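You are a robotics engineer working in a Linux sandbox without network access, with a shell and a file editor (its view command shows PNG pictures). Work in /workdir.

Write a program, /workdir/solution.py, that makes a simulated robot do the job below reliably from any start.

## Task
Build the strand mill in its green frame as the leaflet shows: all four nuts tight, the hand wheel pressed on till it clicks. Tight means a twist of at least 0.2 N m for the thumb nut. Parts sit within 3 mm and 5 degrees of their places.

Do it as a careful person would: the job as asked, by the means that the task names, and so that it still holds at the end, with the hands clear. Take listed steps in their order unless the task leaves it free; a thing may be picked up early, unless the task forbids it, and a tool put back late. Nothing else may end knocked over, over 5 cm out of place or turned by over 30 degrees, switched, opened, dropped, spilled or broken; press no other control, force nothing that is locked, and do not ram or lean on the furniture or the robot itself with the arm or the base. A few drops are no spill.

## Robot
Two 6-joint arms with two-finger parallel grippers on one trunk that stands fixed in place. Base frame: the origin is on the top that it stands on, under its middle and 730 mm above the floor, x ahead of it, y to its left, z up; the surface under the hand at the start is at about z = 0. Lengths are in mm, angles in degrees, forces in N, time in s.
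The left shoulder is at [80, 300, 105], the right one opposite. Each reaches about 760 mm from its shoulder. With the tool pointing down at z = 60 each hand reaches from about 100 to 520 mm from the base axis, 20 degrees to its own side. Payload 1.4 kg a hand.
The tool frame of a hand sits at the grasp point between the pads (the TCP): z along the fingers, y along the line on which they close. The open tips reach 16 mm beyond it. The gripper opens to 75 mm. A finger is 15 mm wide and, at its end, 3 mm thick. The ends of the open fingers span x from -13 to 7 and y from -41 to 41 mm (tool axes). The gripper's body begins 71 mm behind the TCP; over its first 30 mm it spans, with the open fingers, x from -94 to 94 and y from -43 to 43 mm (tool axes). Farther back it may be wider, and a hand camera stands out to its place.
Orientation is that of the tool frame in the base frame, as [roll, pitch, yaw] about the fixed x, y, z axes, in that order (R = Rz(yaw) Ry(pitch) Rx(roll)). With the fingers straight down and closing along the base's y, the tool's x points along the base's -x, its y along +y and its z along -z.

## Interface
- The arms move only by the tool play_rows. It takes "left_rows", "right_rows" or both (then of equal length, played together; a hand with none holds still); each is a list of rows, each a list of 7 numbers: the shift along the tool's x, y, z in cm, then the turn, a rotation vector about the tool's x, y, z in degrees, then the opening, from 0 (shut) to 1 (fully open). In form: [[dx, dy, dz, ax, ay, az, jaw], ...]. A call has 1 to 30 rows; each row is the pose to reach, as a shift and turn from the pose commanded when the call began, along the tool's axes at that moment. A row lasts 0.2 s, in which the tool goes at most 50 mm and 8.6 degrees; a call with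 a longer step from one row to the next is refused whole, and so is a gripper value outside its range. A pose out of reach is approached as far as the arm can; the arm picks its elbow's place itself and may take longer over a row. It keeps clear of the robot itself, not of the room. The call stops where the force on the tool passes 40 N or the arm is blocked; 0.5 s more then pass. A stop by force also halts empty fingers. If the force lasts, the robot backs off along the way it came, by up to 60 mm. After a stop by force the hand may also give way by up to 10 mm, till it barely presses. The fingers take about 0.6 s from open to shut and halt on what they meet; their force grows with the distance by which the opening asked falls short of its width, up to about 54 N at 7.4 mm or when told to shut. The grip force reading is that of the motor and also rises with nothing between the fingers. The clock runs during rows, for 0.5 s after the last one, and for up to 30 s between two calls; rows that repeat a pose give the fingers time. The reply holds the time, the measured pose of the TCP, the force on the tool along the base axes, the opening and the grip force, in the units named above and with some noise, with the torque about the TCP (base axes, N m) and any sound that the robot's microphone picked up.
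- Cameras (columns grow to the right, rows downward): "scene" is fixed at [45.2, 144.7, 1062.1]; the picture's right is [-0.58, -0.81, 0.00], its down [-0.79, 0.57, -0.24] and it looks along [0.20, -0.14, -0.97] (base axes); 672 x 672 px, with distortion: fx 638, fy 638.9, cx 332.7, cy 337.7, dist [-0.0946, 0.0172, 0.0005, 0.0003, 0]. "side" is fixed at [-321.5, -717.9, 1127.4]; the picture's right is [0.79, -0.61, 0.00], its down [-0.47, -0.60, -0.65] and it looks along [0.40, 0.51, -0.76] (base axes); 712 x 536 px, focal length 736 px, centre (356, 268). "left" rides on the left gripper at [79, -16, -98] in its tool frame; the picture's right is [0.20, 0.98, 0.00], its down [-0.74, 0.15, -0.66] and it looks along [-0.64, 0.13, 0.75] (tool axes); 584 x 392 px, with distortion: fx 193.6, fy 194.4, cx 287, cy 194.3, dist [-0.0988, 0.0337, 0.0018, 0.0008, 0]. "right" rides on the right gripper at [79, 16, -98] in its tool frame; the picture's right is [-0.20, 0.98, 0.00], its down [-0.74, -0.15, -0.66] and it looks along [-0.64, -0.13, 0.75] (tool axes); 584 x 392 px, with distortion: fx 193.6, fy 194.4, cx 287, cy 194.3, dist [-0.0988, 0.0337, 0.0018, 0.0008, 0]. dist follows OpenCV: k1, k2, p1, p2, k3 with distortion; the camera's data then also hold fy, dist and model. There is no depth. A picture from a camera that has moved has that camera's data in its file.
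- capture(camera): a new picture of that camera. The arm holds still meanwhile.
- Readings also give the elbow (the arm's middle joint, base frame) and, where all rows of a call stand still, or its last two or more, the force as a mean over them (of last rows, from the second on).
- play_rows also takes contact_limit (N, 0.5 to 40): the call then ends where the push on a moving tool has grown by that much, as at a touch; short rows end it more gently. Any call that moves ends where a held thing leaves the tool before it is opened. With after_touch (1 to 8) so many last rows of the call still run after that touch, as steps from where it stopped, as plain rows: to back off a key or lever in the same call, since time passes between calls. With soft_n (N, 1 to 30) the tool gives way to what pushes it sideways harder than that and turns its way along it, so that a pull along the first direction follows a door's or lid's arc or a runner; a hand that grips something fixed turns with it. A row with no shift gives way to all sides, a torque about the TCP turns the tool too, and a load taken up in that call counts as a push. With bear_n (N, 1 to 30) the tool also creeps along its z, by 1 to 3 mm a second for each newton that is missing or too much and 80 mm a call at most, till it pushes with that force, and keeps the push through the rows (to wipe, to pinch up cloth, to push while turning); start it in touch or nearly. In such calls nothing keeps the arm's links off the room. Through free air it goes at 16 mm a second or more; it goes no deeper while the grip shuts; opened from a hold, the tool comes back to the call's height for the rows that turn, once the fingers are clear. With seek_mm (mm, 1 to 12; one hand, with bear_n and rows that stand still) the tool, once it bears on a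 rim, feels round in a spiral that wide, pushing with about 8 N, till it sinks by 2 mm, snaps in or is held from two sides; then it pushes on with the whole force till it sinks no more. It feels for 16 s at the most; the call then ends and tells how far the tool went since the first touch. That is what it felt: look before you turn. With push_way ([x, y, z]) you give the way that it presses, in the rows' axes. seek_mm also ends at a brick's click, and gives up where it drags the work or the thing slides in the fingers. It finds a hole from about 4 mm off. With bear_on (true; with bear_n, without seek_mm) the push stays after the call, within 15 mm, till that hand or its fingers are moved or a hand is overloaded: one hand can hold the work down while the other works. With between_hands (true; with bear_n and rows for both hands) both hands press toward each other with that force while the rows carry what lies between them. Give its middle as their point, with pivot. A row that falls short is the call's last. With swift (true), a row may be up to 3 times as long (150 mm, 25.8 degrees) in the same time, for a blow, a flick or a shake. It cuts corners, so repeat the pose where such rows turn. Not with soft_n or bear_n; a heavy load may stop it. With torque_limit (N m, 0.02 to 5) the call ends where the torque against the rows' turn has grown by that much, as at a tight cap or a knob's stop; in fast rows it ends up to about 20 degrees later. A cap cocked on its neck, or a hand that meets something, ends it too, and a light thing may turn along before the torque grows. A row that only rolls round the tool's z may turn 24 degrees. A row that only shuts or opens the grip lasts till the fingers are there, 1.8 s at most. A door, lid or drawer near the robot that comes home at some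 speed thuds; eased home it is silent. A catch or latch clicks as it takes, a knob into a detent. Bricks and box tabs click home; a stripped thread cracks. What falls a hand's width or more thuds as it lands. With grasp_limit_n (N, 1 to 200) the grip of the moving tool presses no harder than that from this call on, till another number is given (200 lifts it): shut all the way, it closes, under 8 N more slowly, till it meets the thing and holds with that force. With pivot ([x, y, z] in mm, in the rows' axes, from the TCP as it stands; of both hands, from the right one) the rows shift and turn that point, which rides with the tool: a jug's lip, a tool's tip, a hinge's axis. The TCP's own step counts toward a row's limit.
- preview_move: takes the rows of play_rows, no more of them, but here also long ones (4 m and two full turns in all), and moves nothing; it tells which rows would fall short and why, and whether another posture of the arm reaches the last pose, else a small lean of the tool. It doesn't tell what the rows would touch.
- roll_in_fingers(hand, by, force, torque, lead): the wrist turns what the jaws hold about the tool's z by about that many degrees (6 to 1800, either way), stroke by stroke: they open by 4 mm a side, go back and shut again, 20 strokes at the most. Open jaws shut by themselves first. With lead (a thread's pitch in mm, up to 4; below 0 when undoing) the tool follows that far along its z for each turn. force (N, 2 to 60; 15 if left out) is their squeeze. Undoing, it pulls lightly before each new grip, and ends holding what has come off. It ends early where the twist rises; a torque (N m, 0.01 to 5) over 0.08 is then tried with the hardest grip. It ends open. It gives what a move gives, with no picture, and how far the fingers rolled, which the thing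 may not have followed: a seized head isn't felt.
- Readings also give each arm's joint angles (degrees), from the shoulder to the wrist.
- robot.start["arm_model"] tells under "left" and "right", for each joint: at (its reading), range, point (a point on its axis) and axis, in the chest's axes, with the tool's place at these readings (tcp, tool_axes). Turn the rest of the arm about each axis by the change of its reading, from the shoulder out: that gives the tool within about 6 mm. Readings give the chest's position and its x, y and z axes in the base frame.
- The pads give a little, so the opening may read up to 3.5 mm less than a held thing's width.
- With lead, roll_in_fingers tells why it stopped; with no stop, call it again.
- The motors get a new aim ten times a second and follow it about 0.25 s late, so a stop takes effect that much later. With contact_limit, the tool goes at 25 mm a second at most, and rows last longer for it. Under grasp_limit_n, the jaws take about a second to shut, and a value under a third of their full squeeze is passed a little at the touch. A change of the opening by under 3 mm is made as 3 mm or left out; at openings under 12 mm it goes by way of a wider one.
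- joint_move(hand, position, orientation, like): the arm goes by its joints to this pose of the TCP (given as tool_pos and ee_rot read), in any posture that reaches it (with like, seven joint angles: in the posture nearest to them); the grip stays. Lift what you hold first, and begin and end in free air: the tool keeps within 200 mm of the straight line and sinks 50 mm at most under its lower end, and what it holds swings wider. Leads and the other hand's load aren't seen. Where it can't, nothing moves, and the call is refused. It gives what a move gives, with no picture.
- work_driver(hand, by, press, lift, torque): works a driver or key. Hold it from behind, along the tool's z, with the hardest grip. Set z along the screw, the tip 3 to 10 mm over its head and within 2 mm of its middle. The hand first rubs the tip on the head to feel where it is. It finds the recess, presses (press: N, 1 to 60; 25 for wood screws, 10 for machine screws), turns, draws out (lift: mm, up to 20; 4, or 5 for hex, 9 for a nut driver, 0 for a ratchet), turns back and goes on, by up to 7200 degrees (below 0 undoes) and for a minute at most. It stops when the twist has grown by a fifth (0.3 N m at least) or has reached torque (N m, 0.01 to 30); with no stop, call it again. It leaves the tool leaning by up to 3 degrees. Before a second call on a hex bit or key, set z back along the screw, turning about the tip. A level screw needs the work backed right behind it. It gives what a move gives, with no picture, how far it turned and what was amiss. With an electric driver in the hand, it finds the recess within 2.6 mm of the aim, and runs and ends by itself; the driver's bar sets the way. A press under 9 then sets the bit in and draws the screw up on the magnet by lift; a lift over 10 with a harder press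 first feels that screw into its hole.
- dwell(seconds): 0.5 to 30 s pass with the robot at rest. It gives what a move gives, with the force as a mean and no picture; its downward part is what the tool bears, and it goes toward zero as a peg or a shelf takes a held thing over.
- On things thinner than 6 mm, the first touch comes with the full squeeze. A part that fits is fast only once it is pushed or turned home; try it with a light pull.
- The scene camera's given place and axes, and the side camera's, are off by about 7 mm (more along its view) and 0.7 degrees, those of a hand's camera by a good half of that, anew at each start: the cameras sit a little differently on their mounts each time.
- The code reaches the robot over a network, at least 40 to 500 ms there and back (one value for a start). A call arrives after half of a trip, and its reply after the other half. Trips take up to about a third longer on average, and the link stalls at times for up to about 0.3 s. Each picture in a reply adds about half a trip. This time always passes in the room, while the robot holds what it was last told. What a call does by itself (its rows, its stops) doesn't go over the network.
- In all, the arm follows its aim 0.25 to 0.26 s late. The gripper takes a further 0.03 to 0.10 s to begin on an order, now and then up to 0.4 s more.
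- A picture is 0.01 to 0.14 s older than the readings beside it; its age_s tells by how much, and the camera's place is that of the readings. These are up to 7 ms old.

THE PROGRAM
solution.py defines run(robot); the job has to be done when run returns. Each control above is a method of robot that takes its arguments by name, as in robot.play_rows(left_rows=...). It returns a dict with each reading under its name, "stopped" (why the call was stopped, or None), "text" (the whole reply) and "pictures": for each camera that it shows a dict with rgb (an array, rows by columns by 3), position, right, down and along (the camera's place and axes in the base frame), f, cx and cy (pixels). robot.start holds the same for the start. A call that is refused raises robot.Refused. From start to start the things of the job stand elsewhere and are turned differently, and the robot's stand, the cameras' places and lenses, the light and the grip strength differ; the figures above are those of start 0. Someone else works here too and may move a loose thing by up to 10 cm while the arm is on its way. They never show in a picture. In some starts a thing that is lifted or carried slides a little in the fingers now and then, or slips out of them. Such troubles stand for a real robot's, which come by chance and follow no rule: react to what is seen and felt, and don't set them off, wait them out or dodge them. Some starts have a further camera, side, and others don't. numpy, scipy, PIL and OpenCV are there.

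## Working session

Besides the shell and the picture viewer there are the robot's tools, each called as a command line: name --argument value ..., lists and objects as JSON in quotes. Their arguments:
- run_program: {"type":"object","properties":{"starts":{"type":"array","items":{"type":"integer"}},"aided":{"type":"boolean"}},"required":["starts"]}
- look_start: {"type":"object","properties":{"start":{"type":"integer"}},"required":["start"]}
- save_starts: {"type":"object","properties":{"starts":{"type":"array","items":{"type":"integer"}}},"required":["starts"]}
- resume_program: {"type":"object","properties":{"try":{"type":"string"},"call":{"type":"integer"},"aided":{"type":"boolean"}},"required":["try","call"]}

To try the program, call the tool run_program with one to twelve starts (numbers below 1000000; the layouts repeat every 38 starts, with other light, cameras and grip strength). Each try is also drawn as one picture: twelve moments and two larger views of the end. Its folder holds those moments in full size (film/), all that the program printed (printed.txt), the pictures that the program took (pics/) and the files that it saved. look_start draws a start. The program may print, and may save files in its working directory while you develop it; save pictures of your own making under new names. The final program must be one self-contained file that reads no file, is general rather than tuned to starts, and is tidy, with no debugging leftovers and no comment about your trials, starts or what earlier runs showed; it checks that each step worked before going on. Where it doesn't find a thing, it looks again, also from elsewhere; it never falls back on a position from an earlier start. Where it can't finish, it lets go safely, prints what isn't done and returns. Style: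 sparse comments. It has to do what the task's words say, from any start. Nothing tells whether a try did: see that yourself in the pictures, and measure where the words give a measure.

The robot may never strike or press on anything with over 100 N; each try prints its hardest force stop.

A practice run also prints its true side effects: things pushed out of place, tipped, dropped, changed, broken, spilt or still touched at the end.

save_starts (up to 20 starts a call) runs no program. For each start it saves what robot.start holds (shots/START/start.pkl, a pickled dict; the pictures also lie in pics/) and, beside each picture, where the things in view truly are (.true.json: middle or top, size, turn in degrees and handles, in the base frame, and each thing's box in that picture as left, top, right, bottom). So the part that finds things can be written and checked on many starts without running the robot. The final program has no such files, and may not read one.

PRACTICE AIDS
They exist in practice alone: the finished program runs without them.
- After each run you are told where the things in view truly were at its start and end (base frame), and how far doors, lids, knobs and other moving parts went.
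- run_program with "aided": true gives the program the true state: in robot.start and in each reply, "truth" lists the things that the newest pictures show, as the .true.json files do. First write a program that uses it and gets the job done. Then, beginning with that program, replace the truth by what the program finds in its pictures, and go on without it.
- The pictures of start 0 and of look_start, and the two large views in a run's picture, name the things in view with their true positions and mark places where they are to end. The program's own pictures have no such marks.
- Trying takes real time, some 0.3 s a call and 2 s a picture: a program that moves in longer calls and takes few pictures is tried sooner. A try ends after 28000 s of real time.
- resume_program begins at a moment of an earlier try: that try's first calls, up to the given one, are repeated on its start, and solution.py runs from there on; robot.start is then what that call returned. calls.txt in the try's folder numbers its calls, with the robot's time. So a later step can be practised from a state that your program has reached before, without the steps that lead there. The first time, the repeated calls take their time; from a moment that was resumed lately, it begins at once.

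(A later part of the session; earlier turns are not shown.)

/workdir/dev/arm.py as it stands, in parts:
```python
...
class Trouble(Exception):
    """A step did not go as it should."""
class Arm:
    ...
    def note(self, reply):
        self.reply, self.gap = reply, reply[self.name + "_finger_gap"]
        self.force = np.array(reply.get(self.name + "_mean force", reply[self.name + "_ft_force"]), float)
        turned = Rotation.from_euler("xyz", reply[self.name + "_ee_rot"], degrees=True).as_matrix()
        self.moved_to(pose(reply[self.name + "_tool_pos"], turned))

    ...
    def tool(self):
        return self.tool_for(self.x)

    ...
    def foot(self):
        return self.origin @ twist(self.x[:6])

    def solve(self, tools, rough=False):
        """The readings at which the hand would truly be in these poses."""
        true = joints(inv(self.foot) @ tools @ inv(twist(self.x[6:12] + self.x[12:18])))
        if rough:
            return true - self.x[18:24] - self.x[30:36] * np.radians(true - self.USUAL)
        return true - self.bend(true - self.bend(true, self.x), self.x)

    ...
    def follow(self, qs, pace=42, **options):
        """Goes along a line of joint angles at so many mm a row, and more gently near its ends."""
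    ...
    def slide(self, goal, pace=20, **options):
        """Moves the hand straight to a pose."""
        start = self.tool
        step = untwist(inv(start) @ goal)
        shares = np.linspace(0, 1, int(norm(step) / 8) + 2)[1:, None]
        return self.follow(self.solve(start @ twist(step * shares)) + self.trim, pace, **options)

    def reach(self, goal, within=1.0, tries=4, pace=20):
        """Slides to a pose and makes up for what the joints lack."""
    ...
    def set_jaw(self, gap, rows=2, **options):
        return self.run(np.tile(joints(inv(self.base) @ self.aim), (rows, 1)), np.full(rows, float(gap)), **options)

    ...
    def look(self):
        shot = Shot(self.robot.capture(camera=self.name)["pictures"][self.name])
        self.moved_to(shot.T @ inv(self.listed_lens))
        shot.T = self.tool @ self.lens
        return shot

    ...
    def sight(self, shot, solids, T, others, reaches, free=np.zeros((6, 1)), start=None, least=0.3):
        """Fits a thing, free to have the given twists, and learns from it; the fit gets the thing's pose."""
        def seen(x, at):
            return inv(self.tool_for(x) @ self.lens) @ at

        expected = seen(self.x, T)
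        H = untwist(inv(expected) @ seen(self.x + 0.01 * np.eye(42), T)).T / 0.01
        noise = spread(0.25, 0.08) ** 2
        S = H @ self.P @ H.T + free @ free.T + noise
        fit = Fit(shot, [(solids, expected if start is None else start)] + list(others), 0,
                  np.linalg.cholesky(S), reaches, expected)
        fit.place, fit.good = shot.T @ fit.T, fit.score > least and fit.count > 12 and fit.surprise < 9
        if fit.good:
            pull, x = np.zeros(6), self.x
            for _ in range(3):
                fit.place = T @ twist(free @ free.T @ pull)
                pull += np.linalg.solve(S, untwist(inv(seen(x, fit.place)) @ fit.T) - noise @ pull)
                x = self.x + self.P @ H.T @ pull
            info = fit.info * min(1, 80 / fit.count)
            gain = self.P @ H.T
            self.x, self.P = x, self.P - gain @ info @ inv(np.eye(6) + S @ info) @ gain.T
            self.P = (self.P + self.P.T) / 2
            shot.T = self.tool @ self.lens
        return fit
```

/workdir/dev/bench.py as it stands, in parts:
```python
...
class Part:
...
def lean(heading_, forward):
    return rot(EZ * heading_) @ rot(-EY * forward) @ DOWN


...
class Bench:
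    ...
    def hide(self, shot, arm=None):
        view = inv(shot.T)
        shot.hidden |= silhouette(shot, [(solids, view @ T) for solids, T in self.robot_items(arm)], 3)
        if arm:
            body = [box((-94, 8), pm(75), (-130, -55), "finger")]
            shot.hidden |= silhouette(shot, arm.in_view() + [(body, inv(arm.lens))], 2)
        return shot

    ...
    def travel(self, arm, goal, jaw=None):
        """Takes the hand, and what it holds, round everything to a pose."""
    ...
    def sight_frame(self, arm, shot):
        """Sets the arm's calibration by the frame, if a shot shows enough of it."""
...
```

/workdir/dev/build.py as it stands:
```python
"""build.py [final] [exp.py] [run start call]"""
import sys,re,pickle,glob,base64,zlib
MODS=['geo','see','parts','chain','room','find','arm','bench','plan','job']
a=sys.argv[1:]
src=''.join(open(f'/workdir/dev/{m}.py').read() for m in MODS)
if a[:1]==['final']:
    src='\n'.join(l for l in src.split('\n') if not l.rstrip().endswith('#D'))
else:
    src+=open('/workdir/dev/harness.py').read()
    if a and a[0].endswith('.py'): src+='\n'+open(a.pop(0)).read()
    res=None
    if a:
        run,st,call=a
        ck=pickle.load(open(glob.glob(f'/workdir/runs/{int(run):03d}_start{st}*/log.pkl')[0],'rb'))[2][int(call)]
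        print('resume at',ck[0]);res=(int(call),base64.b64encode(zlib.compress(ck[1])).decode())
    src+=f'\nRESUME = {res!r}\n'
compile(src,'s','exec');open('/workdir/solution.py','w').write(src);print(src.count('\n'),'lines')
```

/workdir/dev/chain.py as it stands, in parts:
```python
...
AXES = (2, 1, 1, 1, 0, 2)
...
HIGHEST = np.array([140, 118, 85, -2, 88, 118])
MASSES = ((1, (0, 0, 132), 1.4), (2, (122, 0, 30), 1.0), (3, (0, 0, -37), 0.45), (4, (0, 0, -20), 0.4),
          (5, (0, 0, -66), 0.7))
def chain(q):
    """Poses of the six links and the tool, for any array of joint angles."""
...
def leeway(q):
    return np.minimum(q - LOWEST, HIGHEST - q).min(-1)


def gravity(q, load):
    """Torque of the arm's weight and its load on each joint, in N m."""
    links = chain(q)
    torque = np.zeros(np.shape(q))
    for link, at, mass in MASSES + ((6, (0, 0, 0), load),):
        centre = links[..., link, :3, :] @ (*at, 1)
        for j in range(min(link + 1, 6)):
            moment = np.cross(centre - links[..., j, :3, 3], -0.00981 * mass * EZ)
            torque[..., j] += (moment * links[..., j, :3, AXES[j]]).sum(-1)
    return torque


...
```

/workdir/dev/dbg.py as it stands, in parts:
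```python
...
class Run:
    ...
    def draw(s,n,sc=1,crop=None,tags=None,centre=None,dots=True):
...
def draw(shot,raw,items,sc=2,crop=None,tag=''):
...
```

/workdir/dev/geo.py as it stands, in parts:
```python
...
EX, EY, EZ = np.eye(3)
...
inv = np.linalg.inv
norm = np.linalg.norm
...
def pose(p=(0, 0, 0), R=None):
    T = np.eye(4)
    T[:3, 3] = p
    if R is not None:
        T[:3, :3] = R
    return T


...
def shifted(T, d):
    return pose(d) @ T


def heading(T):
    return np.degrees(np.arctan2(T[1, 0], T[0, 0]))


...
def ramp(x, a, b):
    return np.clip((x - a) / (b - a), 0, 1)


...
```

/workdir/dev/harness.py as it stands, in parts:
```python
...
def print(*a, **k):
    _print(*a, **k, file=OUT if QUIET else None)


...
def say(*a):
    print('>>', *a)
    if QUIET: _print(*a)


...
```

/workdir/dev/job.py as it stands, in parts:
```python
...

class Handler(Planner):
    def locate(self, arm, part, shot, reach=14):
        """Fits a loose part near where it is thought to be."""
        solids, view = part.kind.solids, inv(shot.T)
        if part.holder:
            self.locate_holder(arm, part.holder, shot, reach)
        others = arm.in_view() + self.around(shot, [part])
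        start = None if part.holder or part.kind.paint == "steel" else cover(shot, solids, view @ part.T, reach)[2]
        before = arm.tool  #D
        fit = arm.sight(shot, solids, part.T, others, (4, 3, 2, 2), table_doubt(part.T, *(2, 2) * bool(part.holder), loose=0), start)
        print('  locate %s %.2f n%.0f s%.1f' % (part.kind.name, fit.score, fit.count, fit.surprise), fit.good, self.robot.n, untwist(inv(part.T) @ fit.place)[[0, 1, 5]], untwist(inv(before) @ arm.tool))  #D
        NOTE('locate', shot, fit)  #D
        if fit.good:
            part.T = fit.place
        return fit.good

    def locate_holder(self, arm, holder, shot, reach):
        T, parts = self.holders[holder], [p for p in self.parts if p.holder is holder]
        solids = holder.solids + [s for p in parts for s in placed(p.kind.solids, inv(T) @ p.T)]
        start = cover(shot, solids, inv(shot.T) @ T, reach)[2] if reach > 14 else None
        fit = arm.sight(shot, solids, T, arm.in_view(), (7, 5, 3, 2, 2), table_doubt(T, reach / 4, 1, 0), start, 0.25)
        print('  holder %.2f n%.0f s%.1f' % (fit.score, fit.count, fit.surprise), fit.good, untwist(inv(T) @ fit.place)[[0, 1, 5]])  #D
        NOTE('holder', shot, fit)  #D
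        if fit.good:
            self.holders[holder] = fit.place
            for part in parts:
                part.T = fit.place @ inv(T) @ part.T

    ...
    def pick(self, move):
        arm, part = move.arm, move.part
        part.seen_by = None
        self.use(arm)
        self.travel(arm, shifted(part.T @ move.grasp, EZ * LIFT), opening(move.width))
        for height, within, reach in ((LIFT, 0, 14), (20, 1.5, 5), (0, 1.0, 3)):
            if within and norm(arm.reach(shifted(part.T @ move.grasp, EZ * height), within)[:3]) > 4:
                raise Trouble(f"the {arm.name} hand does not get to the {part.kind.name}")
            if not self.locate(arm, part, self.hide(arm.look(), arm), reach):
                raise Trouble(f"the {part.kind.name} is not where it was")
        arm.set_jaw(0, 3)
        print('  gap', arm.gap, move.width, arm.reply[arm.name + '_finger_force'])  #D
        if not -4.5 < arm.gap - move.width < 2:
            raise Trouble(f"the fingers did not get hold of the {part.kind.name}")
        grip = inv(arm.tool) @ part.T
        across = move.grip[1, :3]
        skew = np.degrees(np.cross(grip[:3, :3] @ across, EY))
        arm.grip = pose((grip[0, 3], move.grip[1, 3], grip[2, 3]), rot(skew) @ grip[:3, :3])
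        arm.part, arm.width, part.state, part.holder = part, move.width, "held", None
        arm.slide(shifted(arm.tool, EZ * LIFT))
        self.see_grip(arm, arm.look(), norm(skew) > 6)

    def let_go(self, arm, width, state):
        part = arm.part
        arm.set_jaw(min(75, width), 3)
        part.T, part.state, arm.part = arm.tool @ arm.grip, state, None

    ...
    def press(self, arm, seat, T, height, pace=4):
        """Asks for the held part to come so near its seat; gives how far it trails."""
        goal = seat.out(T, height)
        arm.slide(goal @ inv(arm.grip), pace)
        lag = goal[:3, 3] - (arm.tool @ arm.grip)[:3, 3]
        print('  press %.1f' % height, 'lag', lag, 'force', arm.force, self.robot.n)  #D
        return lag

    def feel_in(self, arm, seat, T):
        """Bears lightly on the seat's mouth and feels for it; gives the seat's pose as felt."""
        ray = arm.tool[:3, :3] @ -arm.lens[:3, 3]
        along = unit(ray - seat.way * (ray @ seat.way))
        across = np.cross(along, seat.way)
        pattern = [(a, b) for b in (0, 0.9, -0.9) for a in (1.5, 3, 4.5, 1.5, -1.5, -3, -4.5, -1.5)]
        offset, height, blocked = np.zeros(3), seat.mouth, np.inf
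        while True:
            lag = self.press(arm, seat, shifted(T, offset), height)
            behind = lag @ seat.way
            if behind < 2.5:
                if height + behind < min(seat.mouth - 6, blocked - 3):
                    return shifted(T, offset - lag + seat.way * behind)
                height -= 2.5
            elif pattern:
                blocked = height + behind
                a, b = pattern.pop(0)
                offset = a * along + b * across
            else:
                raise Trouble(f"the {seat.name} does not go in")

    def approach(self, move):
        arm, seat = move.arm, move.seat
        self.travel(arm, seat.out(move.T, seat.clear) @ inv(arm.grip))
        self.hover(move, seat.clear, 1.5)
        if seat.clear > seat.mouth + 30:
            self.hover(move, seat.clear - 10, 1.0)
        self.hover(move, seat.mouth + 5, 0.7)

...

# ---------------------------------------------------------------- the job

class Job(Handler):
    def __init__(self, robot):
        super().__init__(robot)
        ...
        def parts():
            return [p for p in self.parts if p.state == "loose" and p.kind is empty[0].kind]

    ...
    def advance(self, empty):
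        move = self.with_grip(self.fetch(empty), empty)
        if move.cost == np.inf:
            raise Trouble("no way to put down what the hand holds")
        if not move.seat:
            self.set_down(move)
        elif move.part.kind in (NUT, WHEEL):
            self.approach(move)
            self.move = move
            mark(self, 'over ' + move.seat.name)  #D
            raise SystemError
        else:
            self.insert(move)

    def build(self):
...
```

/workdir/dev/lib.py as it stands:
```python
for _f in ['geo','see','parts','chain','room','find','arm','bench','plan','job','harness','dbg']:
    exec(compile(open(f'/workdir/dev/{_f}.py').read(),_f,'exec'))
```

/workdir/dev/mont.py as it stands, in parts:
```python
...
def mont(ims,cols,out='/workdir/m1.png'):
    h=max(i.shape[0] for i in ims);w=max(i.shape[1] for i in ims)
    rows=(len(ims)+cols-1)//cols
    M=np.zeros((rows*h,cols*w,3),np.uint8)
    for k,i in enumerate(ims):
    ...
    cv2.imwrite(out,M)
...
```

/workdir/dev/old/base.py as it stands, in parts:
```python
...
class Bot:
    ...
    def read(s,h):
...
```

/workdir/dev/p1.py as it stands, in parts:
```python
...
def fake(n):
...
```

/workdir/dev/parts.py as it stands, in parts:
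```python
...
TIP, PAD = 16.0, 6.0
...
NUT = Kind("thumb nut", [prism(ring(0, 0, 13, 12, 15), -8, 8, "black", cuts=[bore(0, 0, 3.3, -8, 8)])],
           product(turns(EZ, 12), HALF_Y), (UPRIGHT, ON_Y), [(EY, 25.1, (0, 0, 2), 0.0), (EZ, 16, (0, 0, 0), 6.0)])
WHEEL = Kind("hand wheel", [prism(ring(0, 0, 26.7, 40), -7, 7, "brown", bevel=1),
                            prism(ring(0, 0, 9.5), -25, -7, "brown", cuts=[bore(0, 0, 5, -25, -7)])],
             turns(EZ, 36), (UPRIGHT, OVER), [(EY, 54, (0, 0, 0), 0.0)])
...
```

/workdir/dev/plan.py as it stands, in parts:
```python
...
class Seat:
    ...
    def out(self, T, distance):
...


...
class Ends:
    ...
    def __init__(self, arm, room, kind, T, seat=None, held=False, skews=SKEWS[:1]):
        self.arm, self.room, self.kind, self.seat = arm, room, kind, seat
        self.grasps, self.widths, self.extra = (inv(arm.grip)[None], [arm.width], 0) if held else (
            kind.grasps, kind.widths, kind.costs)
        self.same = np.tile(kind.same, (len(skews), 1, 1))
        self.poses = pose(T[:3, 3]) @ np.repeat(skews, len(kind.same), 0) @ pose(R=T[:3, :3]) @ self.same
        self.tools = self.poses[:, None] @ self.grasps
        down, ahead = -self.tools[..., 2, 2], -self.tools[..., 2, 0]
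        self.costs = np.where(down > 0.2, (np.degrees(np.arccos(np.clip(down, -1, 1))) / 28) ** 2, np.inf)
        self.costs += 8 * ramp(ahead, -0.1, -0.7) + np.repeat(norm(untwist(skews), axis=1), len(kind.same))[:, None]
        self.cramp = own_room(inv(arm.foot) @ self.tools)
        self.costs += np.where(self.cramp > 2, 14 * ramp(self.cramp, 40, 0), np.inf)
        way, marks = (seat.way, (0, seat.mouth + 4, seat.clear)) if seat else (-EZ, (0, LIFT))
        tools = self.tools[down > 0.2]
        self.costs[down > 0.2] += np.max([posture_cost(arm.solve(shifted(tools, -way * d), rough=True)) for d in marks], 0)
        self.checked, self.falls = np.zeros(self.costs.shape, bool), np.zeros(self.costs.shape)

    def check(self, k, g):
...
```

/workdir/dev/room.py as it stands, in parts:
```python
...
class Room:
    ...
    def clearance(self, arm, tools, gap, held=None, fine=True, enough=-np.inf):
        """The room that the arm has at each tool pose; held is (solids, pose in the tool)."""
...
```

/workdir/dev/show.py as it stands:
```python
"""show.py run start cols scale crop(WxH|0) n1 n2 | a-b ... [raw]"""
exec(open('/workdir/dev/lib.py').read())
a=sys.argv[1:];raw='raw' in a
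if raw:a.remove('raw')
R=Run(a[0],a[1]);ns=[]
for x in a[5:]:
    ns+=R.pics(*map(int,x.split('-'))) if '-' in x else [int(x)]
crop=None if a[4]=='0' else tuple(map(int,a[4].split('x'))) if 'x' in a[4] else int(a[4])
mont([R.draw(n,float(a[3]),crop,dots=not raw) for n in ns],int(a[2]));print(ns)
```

```bash
cd /workdir/dev; python3 - <<'E'
s=open('chain.py').read()
s=s.replace('''def gravity(q, load):''','''def levers(q, way):
    """Torque on each joint, in N m, for each newton that the hand pushes along a way (in the foot's axes)."""
    links = chain(q)
    axes = np.stack([links[..., j, :3, axis] for j, axis in enumerate(AXES)], -2)
    return np.cross(axes, links[..., 6:, :3, 3] - links[..., :6, :3, 3]) @ way / 1000


def gravity(q, load):''')
s=s.replace('''MASSES = (''','''STIFFNESS = np.array([2.5, 3.5, 3.5, 0.22, 0.165, 0.165])  # N m a degree
MASSES = (''')
open('chain.py','w').write(s)
E
cat > p3.py <<'E'
exec(open('/workdir/dev/p1.py').read().split("if __name__")[0])
for n in map(int,sys.argv[1:]) if sys.argv[1:] else f2.R:
    b=fake(n)
    for step in b.steps[:7]:
        for s in step:
            p=[p for p in b.parts if p.state=='loose' and p.kind is s.kind]
            p=p[0] if p else Part(s.kind,s.T)
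            if p not in b.parts:b.parts.append(p)
            p.T=s.T;p.state='placed'
    seat=b.steps[7][0];w=[p for p in b.parts if p.kind is WHEEL][0];o=[]
    for a in b.arms:
        room=b.room(a,[w])
        tools=((seat.T@WHEEL.same)[:,None]@WHEEL.grasps).reshape(-1,4,4)
        ok=np.min([leeway(a.solve(shifted(tools,-EY*d),rough=True)) for d in (0,30)],0)>7
        tools=tools[ok]
        if not len(tools):o.append('-');continue
        L=levers(a.solve(tools,rough=True),a.foot[:3,:3].T@EY)[:,3:];c=norm(L,axis=1)
        for k in np.argsort(c):
            if room.clearance(a,np.array([tools[k],shifted(tools[k],-EY*30)]),66,enough=3).min()>3:
                o.append('%s lever %s z %s y %s q %s'%(a.name,(L[k]*1000).round(),tools[k][:3,2].round(1),tools[k][:3,1].round(1),a.solve(tools[k]).round()));break
        else:o.append('x')
    F=b.arms[0].base@inv(b.arms[0].origin)
    print(n,F[:2,3].round(),round(heading(F)),*o,flush=True)
E
python3 p3.py
```

```text
0 [335. -90.] 0 left lever [110. 119.  -0.] z [ 0.9 -0.1 -0.3] y [0.3 0.  0.9] q [-78.  50. -17. -77.  62. -44.] right lever [17. 65. -0.] z [ 0.5  0.8 -0.3] y [0.5 0.  0.9] q [ -12.    1.   70. -120.   63.  -77.]
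1 [335.  10.] 0 left lever [88. 87. -0.] z [ 1.   0.1 -0.2] y [0.2 0.  1. ] q [-76.  44.   0. -76.  78. -33.] right lever [-15.  65.   0.] z [ 0.5  0.8 -0.3] y [0.5 0.  0.9] q [  14.    6.   74. -147.   40.  -99.]
2 [335. -90.] 0 left lever [110. 119.  -0.] z [ 0.9 -0.1 -0.3] y [0.3 0.  0.9] q [-78.  50. -17. -77.  62. -44.] right lever [17. 65. -0.] z [ 0.5  0.8 -0.3] y [0.5 0.  0.9] q [ -12.    1.   70. -120.   63.  -77.]
3 [385. 123.] -45 left lever [37. 77.  0.] z [ 0.7  0.7 -0.2] y [0.3 0.  0.9] q [ -73.   17.   50. -115.   69.  -63.] right lever [-44.  92.   0.] z [ 0.4  0.9 -0.1] y [-0.3 -0.  -0.9] q [  75.   27.   46. -151.  -51.   62.]
4 [335. 110.] 0 left lever [93. 46. -0.] z [ 1.   0.3 -0.2] y [0.2 0.  1. ] q [-72.  34.  17. -67.  80. -18.] right lever [-35. -41.  -0.] z [-0.2  1.  -0.1] y [-0.5  0.   0.9] q [  25.   29.   30. -116.   76.  -29.]
5 [335.  60.] 0 left lever [96. 17. -0.] z [ 1.   0.3 -0.2] y [0.2 0.  1. ] q [-74.  45.  -3. -46.  80.  -6.] right lever [-26.  64.   0.] z [ 0.5  0.8 -0.3] y [0.5 0.  0.9] q [  26.   10.   70. -150.   29. -105.]
6 [335. 110.] 0 left lever [93. 46. -0.] z [ 1.   0.3 -0.2] y [0.2 0.  1. ] q [-72.  34.  17. -66.  80. -18.] right lever [-35. -41.  -0.] z [-0.2  1.  -0.1] y [-0.5  0.   0.9] q [  25.   29.   30. -117.   76.  -29.]
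7 [335.  60.] 0 left lever [96. 16. -0.] z [ 1.   0.3 -0.2] y [0.2 0.  1. ] q [-74.  45.  -3. -45.  80.  -6.] right lever [-26.  64.  -0.] z [ 0.5  0.8 -0.3] y [0.5 0.  0.9] q [  26.   10.   70. -150.   29. -105.]
8 [335.  10.] 0 left lever [88. 87.  0.] z [ 1.   0.1 -0.2] y [0.2 0.  1. ] q [-76.  44.   0. -76.  78. -33.] right lever [-15.  65.  -0.] z [ 0.5  0.8 -0.3] y [0.5 0.  0.9] q [  14.    6.   74. -147.   40.  -99.]
9 [335. 110.] 0 left lever [93. 46.  0.] z [ 1.   0.3 -0.2] y [0.2 0.  1. ] q [-72.  34.  17. -66.  80. -18.] right lever [-35. -41.   0.] z [-0.2  1.  -0.1] y [-0.5  0.   0.9] q [  25.   29.   30. -117.   76.  -29.]
10 [335. -90.] 0 left lever [110. 119.   0.] z [ 0.9 -0.1 -0.3] y [0.3 0.  0.9] q [-78.  50. -16. -77.  62. -44.] right lever [17. 65. -0.] z [ 0.5  0.8 -0.3] y [0.5 0.  0.9] q [ -12.    1.   70. -120.   62.  -77.]
11 [335. -90.] 0 left lever [110. 119.  -0.] z [ 0.9 -0.1 -0.3] y [0.3 0.  0.9] q [-78.  50. -17. -77.  62. -44.] right lever [17. 65. -0.] z [ 0.5  0.8 -0.3] y [0.5 0.  0.9] q [ -12.    1.   70. -120.   63.  -77.]
12 [335.  10.] 0 left lever [88. 87.  0.] z [ 1.   0.1 -0.2] y [0.2 0.  1. ] q [-76.  44.   0. -76.  78. -33.] right lever [-15.  65.  -0.] z [ 0.5  0.8 -0.3] y [0.5 0.  0.9] q [  14.    6.   74. -147.   40.  -99.]
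13 [335. -40.] 0 left lever [92. 72. -0.] z [ 1.   0.1 -0.2] y [0.2 0.  1. ] q [-78.  56. -22. -59.  79. -27.] right lever [-1. 66. -0.] z [ 0.5  0.8 -0.3] y [0.5 0.  0.9] q [   1.    3.   74. -138.   52.  -91.]
14 [335. 110.] 0 left lever [93. 47. -0.] z [ 1.   0.3 -0.2] y [0.2 0.  1. ] q [-72.  34.  18. -67.  80. -18.] right lever [-35. -41.  -0.] z [-0.2  1.  -0.1] y [-0.5  0.   0.9] q [  25.   29.   30. -116.   76.  -29.]
15 [285. 160.] 0 left lever [ 94. -39.  -0.] z [ 1.   0.3 -0.2] y [0.2 0.  1. ] q [-78.  31.  23. -37.  80.  15.] right lever [-41. -70.  -0.] z [-0.4  0.9 -0.1] y [-0.3  0.   0.9] q [  35.   32.   29. -121.   75.  -42.]
17 [335.  10.] 0 left lever [88. 87. -0.] z [ 1.   0.1 -0.2] y [0.2 0.  1. ] q [-76.  44.   0. -76.  78. -33.] right lever [-15.  65.  -0.] z [ 0.5  0.8 -0.3] y [0.5 0.  0.9] q [  14.    6.   74. -147.   40.  -99.]
18 [335.  10.] 0 left lever [88. 86. -0.] z [ 1.   0.1 -0.2] y [0.2 0.  1. ] q [-76.  44.   0. -76.  78. -33.] right lever [-15.  65.  -0.] z [ 0.5  0.8 -0.3] y [0.5 0.  0.9] q [  14.    6.   74. -147.   40.  -99.]
19 [285. 110.] 0 left lever [99. 35. -0.] z [ 1.   0.1 -0.2] y [0.2 0.  1. ] q [-80.  28.  26. -66.  80. -13.] right lever [-75.  33.   0.] z [-0.4  0.9 -0.3] y [-0.6  0.   0.8] q [ 31.  24.  18. -62.  70.  16.]
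20 [335. -90.] 0 left lever [110. 119.  -0.] z [ 0.9 -0.1 -0.3] y [0.3 0.  0.9] q [-78.  50. -17. -77.  62. -44.] right lever [17. 65.  0.] z [ 0.5  0.8 -0.3] y [0.5 0.  0.9] q [ -12.    1.   70. -120.   63.  -77.]
21 [285. 160.] 0 left lever [ 94. -39.  -0.] z [ 1.   0.3 -0.2] y [0.2 0.  1. ] q [-78.  31.  23. -37.  80.  15.] right lever [-41. -70.   0.] z [-0.4  0.9 -0.1] y [-0.3  0.   0.9] q [  35.   32.   29. -121.   75.  -42.]
22 [335. 110.] 0 left lever [93. 46. -0.] z [ 1.   0.3 -0.2] y [0.2 0.  1. ] q [-72.  34.  18. -67.  80. -18.] right lever [-35. -41.  -0.] z [-0.2  1.  -0.1] y [-0.5  0.   0.9] q [  25.   29.   30. -117.   76.  -29.]
23 [335. 110.] 0 left lever [93. 46.  0.] z [ 1.   0.3 -0.2] y [0.2 0.  1. ] q [-72.  34.  18. -67.  80. -18.] right lever [-35. -41.  -0.] z [-0.2  1.  -0.1] y [-0.5  0.   0.9] q [  25.   29.   30. -117.   76.  -29.]
24 [335.  10.] 0 left lever [88. 87. -0.] z [ 1.   0.1 -0.2] y [0.2 0.  1. ] q [-76.  44.   0. -76.  78. -33.] right lever [-15.  65.  -0.] z [ 0.5  0.8 -0.3] y [0.5 0.  0.9] q [  14.    6.   74. -147.   40.  -99.]
25 [335. 110.] 0 left lever [93. 46. -0.] z [ 1.   0.3 -0.2] y [0.2 0.  1. ] q [-72.  34.  17. -67.  80. -18.] right lever [-35. -41.  -0.] z [-0.2  1.  -0.1] y [-0.5  0.   0.9] q [  25.   29.   30. -116.   76.  -29.]
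26 [335.  10.] 0 left lever [88. 87. -0.] z [ 1.   0.1 -0.2] y [0.2 0.  1. ] q [-76.  44.   0. -76.  78. -33.] right lever [-15.  65.  -0.] z [ 0.5  0.8 -0.3] y [0.5 0.  0.9] q [  14.    6.   74. -147.   40.  -99.]
27 [385. 123.] -45 left lever [37. 77.  0.] z [ 0.7  0.7 -0.2] y [0.3 0.  0.9] q [ -73.   17.   50. -115.   69.  -63.] right lever [-53. -73.   0.] z [-0.2  1.  -0.1] y [-0.5  0.   0.9] q [  44.   19.   61. -162.   14.  -59.]
28 [335.  10.] 0 left lever [88. 86. -0.] z [ 1.   0.1 -0.2] y [0.2 0.  1. ] q [-76.  44.   0. -76.  78. -33.] right lever [-15.  65.  -0.] z [ 0.5  0.8 -0.3] y [0.5 0.  0.9] q [  14.    6.   74. -147.   40.  -99.]
29 [335.  10.] 0 left lever [88. 86. -0.] z [ 1.   0.1 -0.2] y [0.2 0.  1. ] q [-76.  44.   0. -76.  78. -33.] right lever [-15.  65.  -0.] z [ 0.5  0.8 -0.3] y [0.5 0.  0.9] q [  14.    6.   74. -147.   40.  -99.]
30 [285.  60.] 0 left lever [100.  16.  -0.] z [ 1.   0.1 -0.2] y [0.2 0.  1. ] q [-82.  38.   9. -51.  80.  -6.] right lever [-61.  73.  -0.] z [-0.4  0.9 -0.3] y [-0.6  0.   0.8] q [ 24.  25.  17. -41.  71.  37.]
31 [335.  10.] 0 left lever [88. 86. -0.] z [ 1.   0.1 -0.2] y [0.2 0.  1. ] q [-76.  44.   0. -76.  78. -33.] right lever [-15.  65.  -0.] z [ 0.5  0.8 -0.3] y [0.5 0.  0.9] q [  14.    6.   74. -147.   40.  -99.]
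32 [335. -90.] 0 left lever [110. 119.  -0.] z [ 0.9 -0.1 -0.3] y [0.3 0.  0.9] q [-78.  50. -17. -77.  62. -44.] right lever [17. 65.  0.] z [ 0.5  0.8 -0.3] y [0.5 0.  0.9] q [ -12.    1.   70. -120.   63.  -77.]
33 [335. 110.] 0 left lever [93. 46. -0.] z [ 1.   0.3 -0.2] y [0.2 0.  1. ] q [-72.  34.  18. -67.  80. -18.] right lever [-35. -41.  -0.] z [-0.2  1.  -0.1] y [-0.5  0.   0.9] q [  25.   29.   30. -117.   76.  -29.]
34 [335.  60.] 0 left lever [96. 17. -0.] z [ 1.   0.3 -0.2] y [0.2 0.  1. ] q [-74.  45.  -3. -46.  80.  -6.] right lever [-26.  64.  -0.] z [ 0.5  0.8 -0.3] y [0.5 0.  0.9] q [  26.   10.   70. -150.   29. -105.]
35 [335. -90.] 0 left lever [110. 119.  -0.] z [ 0.9 -0.1 -0.3] y [0.3 0.  0.9] q [-78.  50. -17. -77.  62. -44.] right lever [17. 65. -0.] z [ 0.5  0.8 -0.3] y [0.5 0.  0.9] q [ -12.    1.   70. -120.   63.  -77.]
36 [335.  10.] 0 left lever [88. 87. -0.] z [ 1.   0.1 -0.2] y [0.2 0.  1. ] q [-76.  44.   0. -76.  78. -33.] right lever [-15.  65.  -0.] z [ 0.5  0.8 -0.3] y [0.5 0.  0.9] q [  14.    6.   74. -147.   40.  -99.]
37 [335.  10.] 0 left lever [88. 87. -0.] z [ 1.   0.1 -0.2] y [0.2 0.  1. ] q [-76.  44.   0. -76.  78. -33.] right lever [-15.  65.  -0.] z [ 0.5  0.8 -0.3] y [0.5 0.  0.9] q [  14.    6.   74. -147.   40.  -99.]
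38 [335. -90.] 0 left lever [110. 119.  -0.] z [ 0.9 -0.1 -0.3] y [0.3 0.  0.9] q [-78.  50. -17. -77.  62. -44.] right lever [17. 65. -0.] z [ 0.5  0.8 -0.3] y [0.5 0.  0.9] q [ -12.    1.   70. -120.   63.  -77.]
54 [385. 123.] -45 left lever [37. 77. -0.] z [ 0.7  0.7 -0.2] y [0.3 0.  0.9] q [ -73.   17.   50. -115.   69.  -63.] right lever [-53. -73.  -0.] z [-0.2  1.  -0.1] y [-0.5  0.   0.9] q [  44.   19.   61. -162.   14.  -59.]
```

```bash
cd /workdir/dev; python3 - <<'E'
s=open('plan.py').read()
s=s.replace('''        self.costs += 8 * ramp(ahead''','''        if seat and seat.kind is WHEEL:
            wrist = levers(arm.solve(self.tools, rough=True), seat.way @ arm.foot[:3, :3])[..., 3:]
            self.costs = self.costs / 4 + (norm(wrist, axis=-1) / 0.06) ** 2
        self.costs += 8 * ramp(ahead''')
open('plan.py','w').write(s)

s=open('arm.py').read()
s=s.replace('''        turned = Rotation.from_euler''','''        self.torque = np.array(reply[self.name + "_wrist_torque"], float)
        turned = Rotation.from_euler''')
s=s.replace("fit.place, fit.good = shot.T @ fit.T, fit.score > least and fit.count > 12 and fit.surprise < 9",
"""fit.place = shot.T @ fit.T
        fit.good = fit.score > (least / 2.5 if fit.agree > 0.6 else least) and fit.count > 12 and fit.surprise < 9""")
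open('arm.py','w').write(s)

s=open('job.py').read()
a=s.index("    def feel_in(");b=s.index("    def approach(")
s=s[:a]+'''    def feel_in(self, arm, seat, T):
        """Pecks at the seat's mouth, always at the likeliest place left, till the part goes in; gives the seat as felt."""
        spots = np.mgrid[-5:5.1:0.5, -5:5.1:0.5].reshape(2, -1).T @ (EX, np.cross(seat.way, EX))
        chance, offset = np.exp(-(norm(spots, axis=1) / 2.2) ** 2), np.zeros(3)
        for _ in range(18):
            for height in seat.mouth - np.arange(1.5, 12, 2.5):
                lag = self.press(arm, seat, shifted(T, offset), height)
                behind = lag @ seat.way
                met = offset - lag + seat.way * behind
                if seat.mouth - height - behind > (3.3 if seat.kind is NUT else 6):
                    return shifted(T, met)
                if behind > 2.5:
                    break
            chance *= 1 - 0.9 * np.exp(-(norm(spots - met, axis=1) / 1.2) ** 2)
            offset = spots[chance.argmax()]
            say('peck', seat.name, met, '%.1f' % (height + behind - seat.mouth), self.robot.n)  #D
            arm.reach(seat.out(shifted(T, offset), seat.mouth + 2.5) @ inv(arm.grip), 0.6, 3)
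        raise Trouble(f"the {seat.name} does not go in")

'''+s[b:]
s=s.replace("        arm.set_jaw(0, 3)\n        print('  gap'","        arm.set_jaw(0, 3, grasp_limit_n=200)\n        print('  gap'")
s=s.replace("print('  locate %s %.2f n%.0f s%.1f' % (part.kind.name, fit.score,","print('  locate %s %.2f a%.2f n%.0f s%.1f' % (part.kind.name, fit.score, fit.agree,")
s=s.replace("print('  holder %.2f n%.0f s%.1f' % (fit.score,","print('  holder %.2f a%.2f n%.0f s%.1f' % (fit.score, fit.agree,")
s=s.replace('''

# ---------------------------------------------------------------- the job
''','''
    # ------------------------------------------------------------ the nuts

    def stroke(self, arm, seat):
        """The longest clockwise turn of the hand round a stud, as a row of poses."""
        room, centre = self.room(arm, [seat.part]), seat.T[:3, 3] + EZ * 5
        bearing = np.degrees(np.arctan2(*(centre - arm.foot[:3, 3])[1::-1]))
        options = []
        for forward in range(0, 46, 5):
            tools = np.array([pose(centre, lean(bearing + swing, forward)) @ pose(EZ * (PAD - TIP))
                              for swing in np.arange(120, -121, -7.5)])
            fine = leeway(arm.solve(tools, rough=True)) > 9
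            for z in (0, 20):
                fine &= room.clearance(arm, shifted(tools, EZ * z), NUT_OPENING) > 1.5
            for good, run in itertools.groupby(range(len(tools)), fine.__getitem__):
                run = list(run)
                spare = max(0, len(run) - 19) // 2
                if good:
                    options.append((min(len(run), 19) - forward / 8, tools[run[spare:spare + 19]]))
        tools = max(options, key=lambda option: option[0], default=(0, []))[1]
        if len(tools) < 5:
            raise Trouble(f"the {arm.name} hand has no room to turn the {seat.name}")
        return tools

    def tighten(self, arm, seat):
        """Runs a nut down its stud, stroke by stroke, till the wrist feels well over the twist asked for."""
        tools = self.stroke(arm, seat)
        say('stroke', seat.name, arm.name, len(tools), 'lean %.0f' % np.degrees(np.arccos(-tools[0][2, 2])))  #D
        self.travel(arm, shifted(tools[0], EZ * 20), NUT_OPENING)
        self.check(arm, seat)
        arm.reach(tools[0], 1.0)
        idle, twists, snug = [0.0], [0.0], False
        for count in range(9 * 48 // (len(tools) - 1)):
            arm.set_jaw(0, grasp_limit_n=32)
            if not 21 < arm.gap < 28:
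                raise Trouble(f"the fingers missed the {seat.name}")
            qs, at = arm.solve(shifted(tools, -EZ)) + arm.trim, 0
            if not snug:
                snug = arm.follow(qs, torque_limit=0.2) or arm.torque[2] - np.median(idle) > 0.2
                at = norm(qs - arm.q, axis=1).argmin()
                idle += [arm.torque[2]] * (not snug)
                print('  stroke', count, at, arm.gap, arm.force, arm.torque, (arm.tool @ pose(EZ * 10))[:3, 3] - seat.T[:3, 3], self.robot.n)  #D
            while snug and at + 1 < len(qs):
                at += 1
                arm.follow(qs[at:at + 1])
                twists.append(arm.torque[2] - np.median(idle))
                print('  twist', at, arm.gap, arm.force, arm.torque, (arm.tool @ pose(EZ * 10))[:3, 3] - seat.T[:3, 3], self.robot.n)  #D
                if min(twists[-2:]) > 2 * TIGHT:
                    say('tight after', count, 'strokes', np.array(twists[-5:]), 'idle %.2f' % np.median(idle), self.robot.n)  #D
                    arm.set_jaw(NUT_OPENING)
                    arm.slide(shifted(arm.tool, EZ * 30))
                    return
            snug = snug and (twists[-1] > 0.15 or len(twists) < 4)
            if count == 0:
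                self.sight_frame(arm, self.hide(arm.look(), arm))
            arm.set_jaw(NUT_OPENING)
            arm.follow(arm.solve(tools[at::-1]) + arm.trim)
        raise Trouble(f"the {seat.name} does not get tight")

    def screw_on(self, move):
        arm, seat = move.arm, move.seat
        felt = self.feel_in(arm, seat, move.T)
        say(seat.name, arm.name, 'felt', felt[:2, 3] - move.T[:2, 3])  #D
        self.press(arm, seat, felt, 3.5)
        self.press(arm, seat, felt, 5.5)
        seat.part = arm.part
        self.let_go(arm, NUT_OPENING, "placed")
        seat.part.T = seat.out(move.T, 5.7)
        arm.slide(shifted(arm.tool, EZ * 20))
        self.tighten(arm, seat)
        seat.part.T = move.T
        self.check(arm, seat)


# ---------------------------------------------------------------- the job
''')
s=s.replace('''class Handler(Planner):''','''TIGHT, NUT_OPENING = 0.2, 38.0


class Handler(Planner):''')
s=s.replace('''        elif move.part.kind in (NUT, WHEEL):
''','''        elif move.part.kind is NUT:
            self.approach(move)
            self.screw_on(move)
        elif move.part.kind is WHEEL:
''')
open('job.py','w').write(s)
E
cat > x3.py <<'E'
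def experiment(job):
    job.screw_on(job.move)
    job.build()
E
python3 build.py x3.py 13 0 388
```

```text
resume at over front right thumb nut
1908 lines
```

resume_program --try "013_start0" --call 388 --aided true

```text
start 0: the program ran to its end; ended at 1595 s after 700 calls; force stops 0; side effects: sm wheel is still touched; picture: runs/020_start0/film.png
truly, at the start (base frame, mm): brass bearing block middle [187.0, 70.0, 13.0], turned -85.0 degrees; black spacer block middle [121.0, 129.0, 16.0], turned -109.0 degrees; brass bearing block middle [382.0, 41.0, 13.0], turned -79.0 degrees; brass bearing block middle [121.0, 46.0, 13.0], turned 6.0 degrees; black spacer block middle [95.0, -152.0, 16.0], turned 145.0 degrees; brass bearing block middle [285.0, 135.0, 13.0], turned -94.0 degrees; steel roller middle [253.0, 234.0, 25.0], turned 0.0 degrees; red rubber roller middle [317.0, 245.0, 25.0], turned 0.0 degrees; clamp bar middle [365.0, -246.0, 18.0], turned -90.0 degrees; clamp bar middle [365.0, -304.0, 18.0], turned -90.0 degrees; blue strand guide middle [335.0, -410.0, 46.0], turned -90.0 degrees; thumb nut middle [493.0, -278.0, 8.0], turned 157.0 degrees; thumb nut middle [406.0, -181.0, 8.0], turned -20.0 degrees; thumb nut middle [241.0, 37.0, 8.0], turned 27.0 degrees; thumb nut middle [132.0, -243.0, 8.0], turned 78.0 degrees; wooden hand wheel middle [228.0, -381.0, 16.0], turned -35.0 degrees
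truly, at the end (base frame, mm): brass bearing block middle [335.0, -45.0, 58.0], turned -90.0 degrees; black spacer block middle [335.0, -135.0, 87.0], turned 90.0 degrees; brass bearing block middle [335.0, -135.0, 115.0], turned -90.0 degrees; brass bearing block middle [335.0, -135.0, 58.0], turned -90.0 degrees; black spacer block middle [335.0, -45.0, 87.0], turned -90.0 degrees; brass bearing block middle [335.0, -45.0, 115.0], turned -90.0 degrees; steel roller middle [335.0, -102.0, 71.0], turned 180.0 degrees; red rubber roller middle [335.0, -89.0, 102.0], turned -180.0 degrees; clamp bar middle [336.0, -45.0, 132.0], turned -91.0 degrees; clamp bar middle [334.0, -135.0, 132.0], turned -91.0 degrees; blue strand guide middle [335.0, -410.0, 46.0], turned -90.0 degrees; thumb nut middle [309.0, -135.0, 144.0], turned 104.0 degrees; thumb nut middle [309.0, -45.0, 144.0], turned 1.0 degrees; thumb nut middle [361.0, -135.0, 144.0], turned -54.0 degrees; thumb nut middle [361.0, -45.0, 144.0], turned -53.0 degrees; wooden hand wheel middle [335.0, -192.0, 72.0], turned 179.0 degrees
front right thumb nut right felt [ 1.48 -0.14]
stroke front right thumb nut right 19 lean 15
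tight after 16 strokes [0.23 0.39 0.4  0.53 0.54] idle 0.04 470
back right thumb nut right felt [1.02 0.52]
stroke back right thumb nut right 19 lean 20
tight after 16 strokes [0.22 0.3  0.38 0.54 0.54] idle 0.03 587
set down thumb nut [-199.55   69.23] -5 716
front left thumb nut right felt [0.67 0.28]
stroke front left thumb nut right 19 lean 20
tight after 16 strokes [0.   0.25 0.4  0.47 0.55] idle 0.04 831
set down thumb nut [-199.55   69.23] -5 959
back left thumb nut right felt [-0.35 -0.19]
stroke back left thumb nut right 19 lean 30
tight after 16 strokes [0.   0.19 0.42 0.41] idle 0.03 1064
1088 ~~~~~~~^^^^^
  File "solution.py", line 1906, in experiment
    job.build()
    ~~~~~~~~~^^
  File "solution.py", line 1774, in build
    self.advance(empty)
    ~~~~~~~~~~~~^^^^^^^
  File "solution.py", line 1764, in advance
    raise SystemError
SystemError

calls 1088 cpu 81
```

```bash
cd /workdir/dev; grep -n "plan hand" -B1 -A22 ../runs/020_start0/out.txt | tail -24 | cut -c1-190; grep -E "^plan thumb|check" ../runs/020_start0/out.txt; python3 show.py 20 0 3 1.3 520x420 1066-1088
```

```text
213-  locate hand wheel 0.66 a0.89 n95 s0.9 True 1070 [ 0.26 -0.28  3.38] [-0.12 -0.05 -0.46  0.02 -0.02 -0.02]
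214:plan hand wheel [-109.58 -290.14   25.  ] right hand wheel 11 0.0
215-  locate hand wheel 0.62 a0.85 n130 s2.1 True 1072 [ 1.27 -1.67 -2.46] [-0.57 -0.18 -0.98  0.07  0.17 -0.09]
216-  locate hand wheel 0.53 a0.76 n123 s1.1 True 1075 [ 0.32  0.24 -4.15] [-0.15 -0.03 -0.22  0.04  0.15 -0.05]
217-  locate hand wheel 0.36 a0.65 n88 s0.8 True 1078 [-0.57 -0.89  2.91] [-0.12 -0.03 -0.19 -0.    0.1  -0.01]
218-  gap 52.0 54 54.0
219-  grip 0.37 n74 s1.7 1081 [-0.45  0.24  0.49  0.07 -0.27 -0.08] free 0.45 n94 [ 0.41  0.46 -1.9   0.32 -2.62 -0.45]
220-  frame right 0.75 n164 s1.8 True 1085 [-0.73 -0.27  0.36 -0.16 -0.18 -0.38]
221-  grip 0.35 n70 s1.7 1085 [ 0.08  0.11 -0.41  0.1  -0.42 -0.09] free 0.38 n76 [-0.25  0.17  0.17 -0.03 -1.82 -0.07]
222-  hover 30 [ 0.36  0.38 -0.94  0.16 -0.19 -0.05] -> [ -0.08 -30.88   0.84  -0.75  -0.32  -0.57]
223-  frame right 0.76 n175 s1.1 True 1088 [ 0.27  0.06 -0.1  -0.1  -0.04 -0.12]
224-  grip 0.35 n71 s0.5 1088 [ 0.28 -0.06 -0.24  0.04 -0.01 -0.02] free 0.35 n70 [ 0.37 -0.07 -0.44  0.12 -0.   -0.06]
225-  hover 19 [-0.12  0.48 -0.06 -0.39  0.31  0.24] -> [ -0.07 -19.06   1.19   0.47  -0.12  -0.07]
226-# 1088 over hand wheel t=1595
227-Traceback (most recent call last):
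228-  File "solution.py", line 1893, in run
229-    experiment(job)
230-    ~~~~~~~~~~^^^^^
231-  File "solution.py", line 1906, in experiment
232-    job.build()
233-    ~~~~~~~~~^^
234-  File "solution.py", line 1774, in build
235-    self.advance(empty)
236-    ~~~~~~~~~~~~^^^^^^^
  check 0.62 n49 [ 0.3   0.13 -0.02] 396
  check 0.56 n45 [ 0.37 -0.07 -0.1 ] 473
plan thumb nut [-94.89 125.51   8.  ] right back right thumb nut 4 0.0
plan thumb nut [-93.3  126.31   8.  ] right back right thumb nut 4 0.0
  check 0.57 n64 [ 0.52 -0.05 -0.01] 513
  check 0.39 n41 [-0.08 -0.44  0.11] 590
plan thumb nut [ 72.11 -88.83   8.  ] right None 26 0.0
plan thumb nut [ 68.55 -89.41   8.  ] right None 24 0.0
plan thumb nut [-199.55   69.23    8.  ] right front left thumb nut 5 0.0
plan thumb nut [-199.84   69.92    8.  ] right front left thumb nut 5 0.0
  check 0.65 n66 [0.2  0.04 0.13] 758
  check 0.67 n66 [0.13 0.   0.16] 834
plan thumb nut [-205.43 -153.72    8.  ] right None 46 0.0
plan thumb nut [-205.21 -154.82    8.  ] right None 42 0.0
plan thumb nut [-199.55   69.23    8.  ] right back left thumb nut 5 0.0
plan thumb nut [-200.64   69.64    8.  ] right back left thumb nut 5 0.0
  check 0.25 n27 [0.39 0.2  0.11] 990
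  check 0.79 n62 [-0.43 -0.02 -1.34] 1067
[1067, 1070, 1072, 1075, 1078, 1081, 1085, 1088]
```

View /workdir/m1.png

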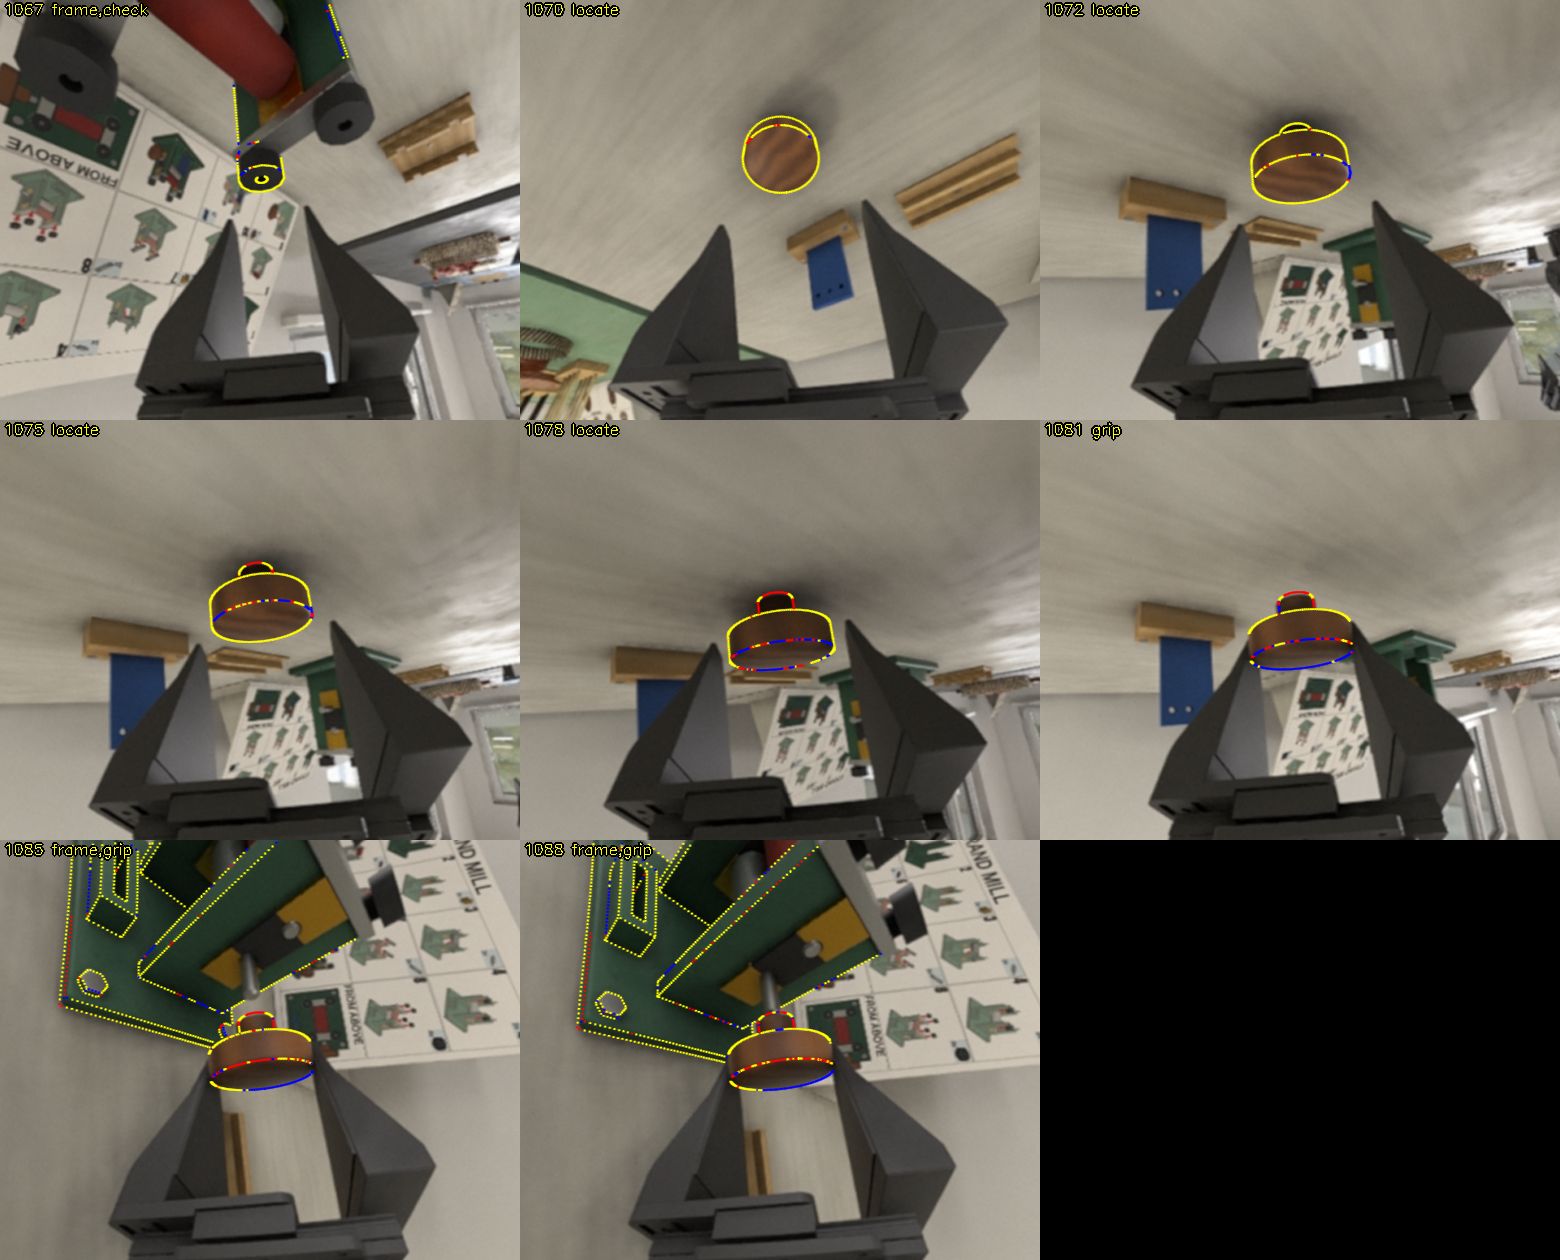

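```bash
cd /workdir/dev; python3 - <<'E'
exec(open('lib.py').read())
R=Run(20,0);ims=[]
for n,tag in((1072,'locate'),(1078,'locate'),(1088,'grip')):
    ims+= [R.draw(n,6.5,(780,560),tags=[tag],dots=d) for d in(False,True)]
mont(ims,2)
print([t for t in R.log[1088][2]['truth'] if 'wheel' in t['name'] or 'steel' in t['name']])
j=R.job(1088);a=j.move.arm;print((a.tool@a.grip)[:3],a.grip[:3],a.q)
E
```

```text
[{'name': 'steel roller', 'centre': [335.0, -102.0, 71.0], 'size': [30.0, 30.0, 135.0], 'yaw': 180.0, 'tilt': 90, 'foot_top_z': [50.0, 91.0]}, {'name': 'wooden hand wheel', 'centre': [335.0, -192.0, 72.0], 'size': [54.0, 54.0, 32.0], 'yaw': 179.0, 'tilt': 91, 'foot_top_z': [37.0, 108.0]}]
[[   0.18    0.98   -0.     -0.07]
 [   0.01   -0.     -1.   -108.56]
 [  -0.98    0.18   -0.01   72.19]] [[-0.52 -0.61 -0.6   0.96]
 [-0.77  0.64  0.    0.25]
 [ 0.38  0.46 -0.8   9.67]] [ -16.79    1.06   67.7  -111.47   65.58  -70.26]
```

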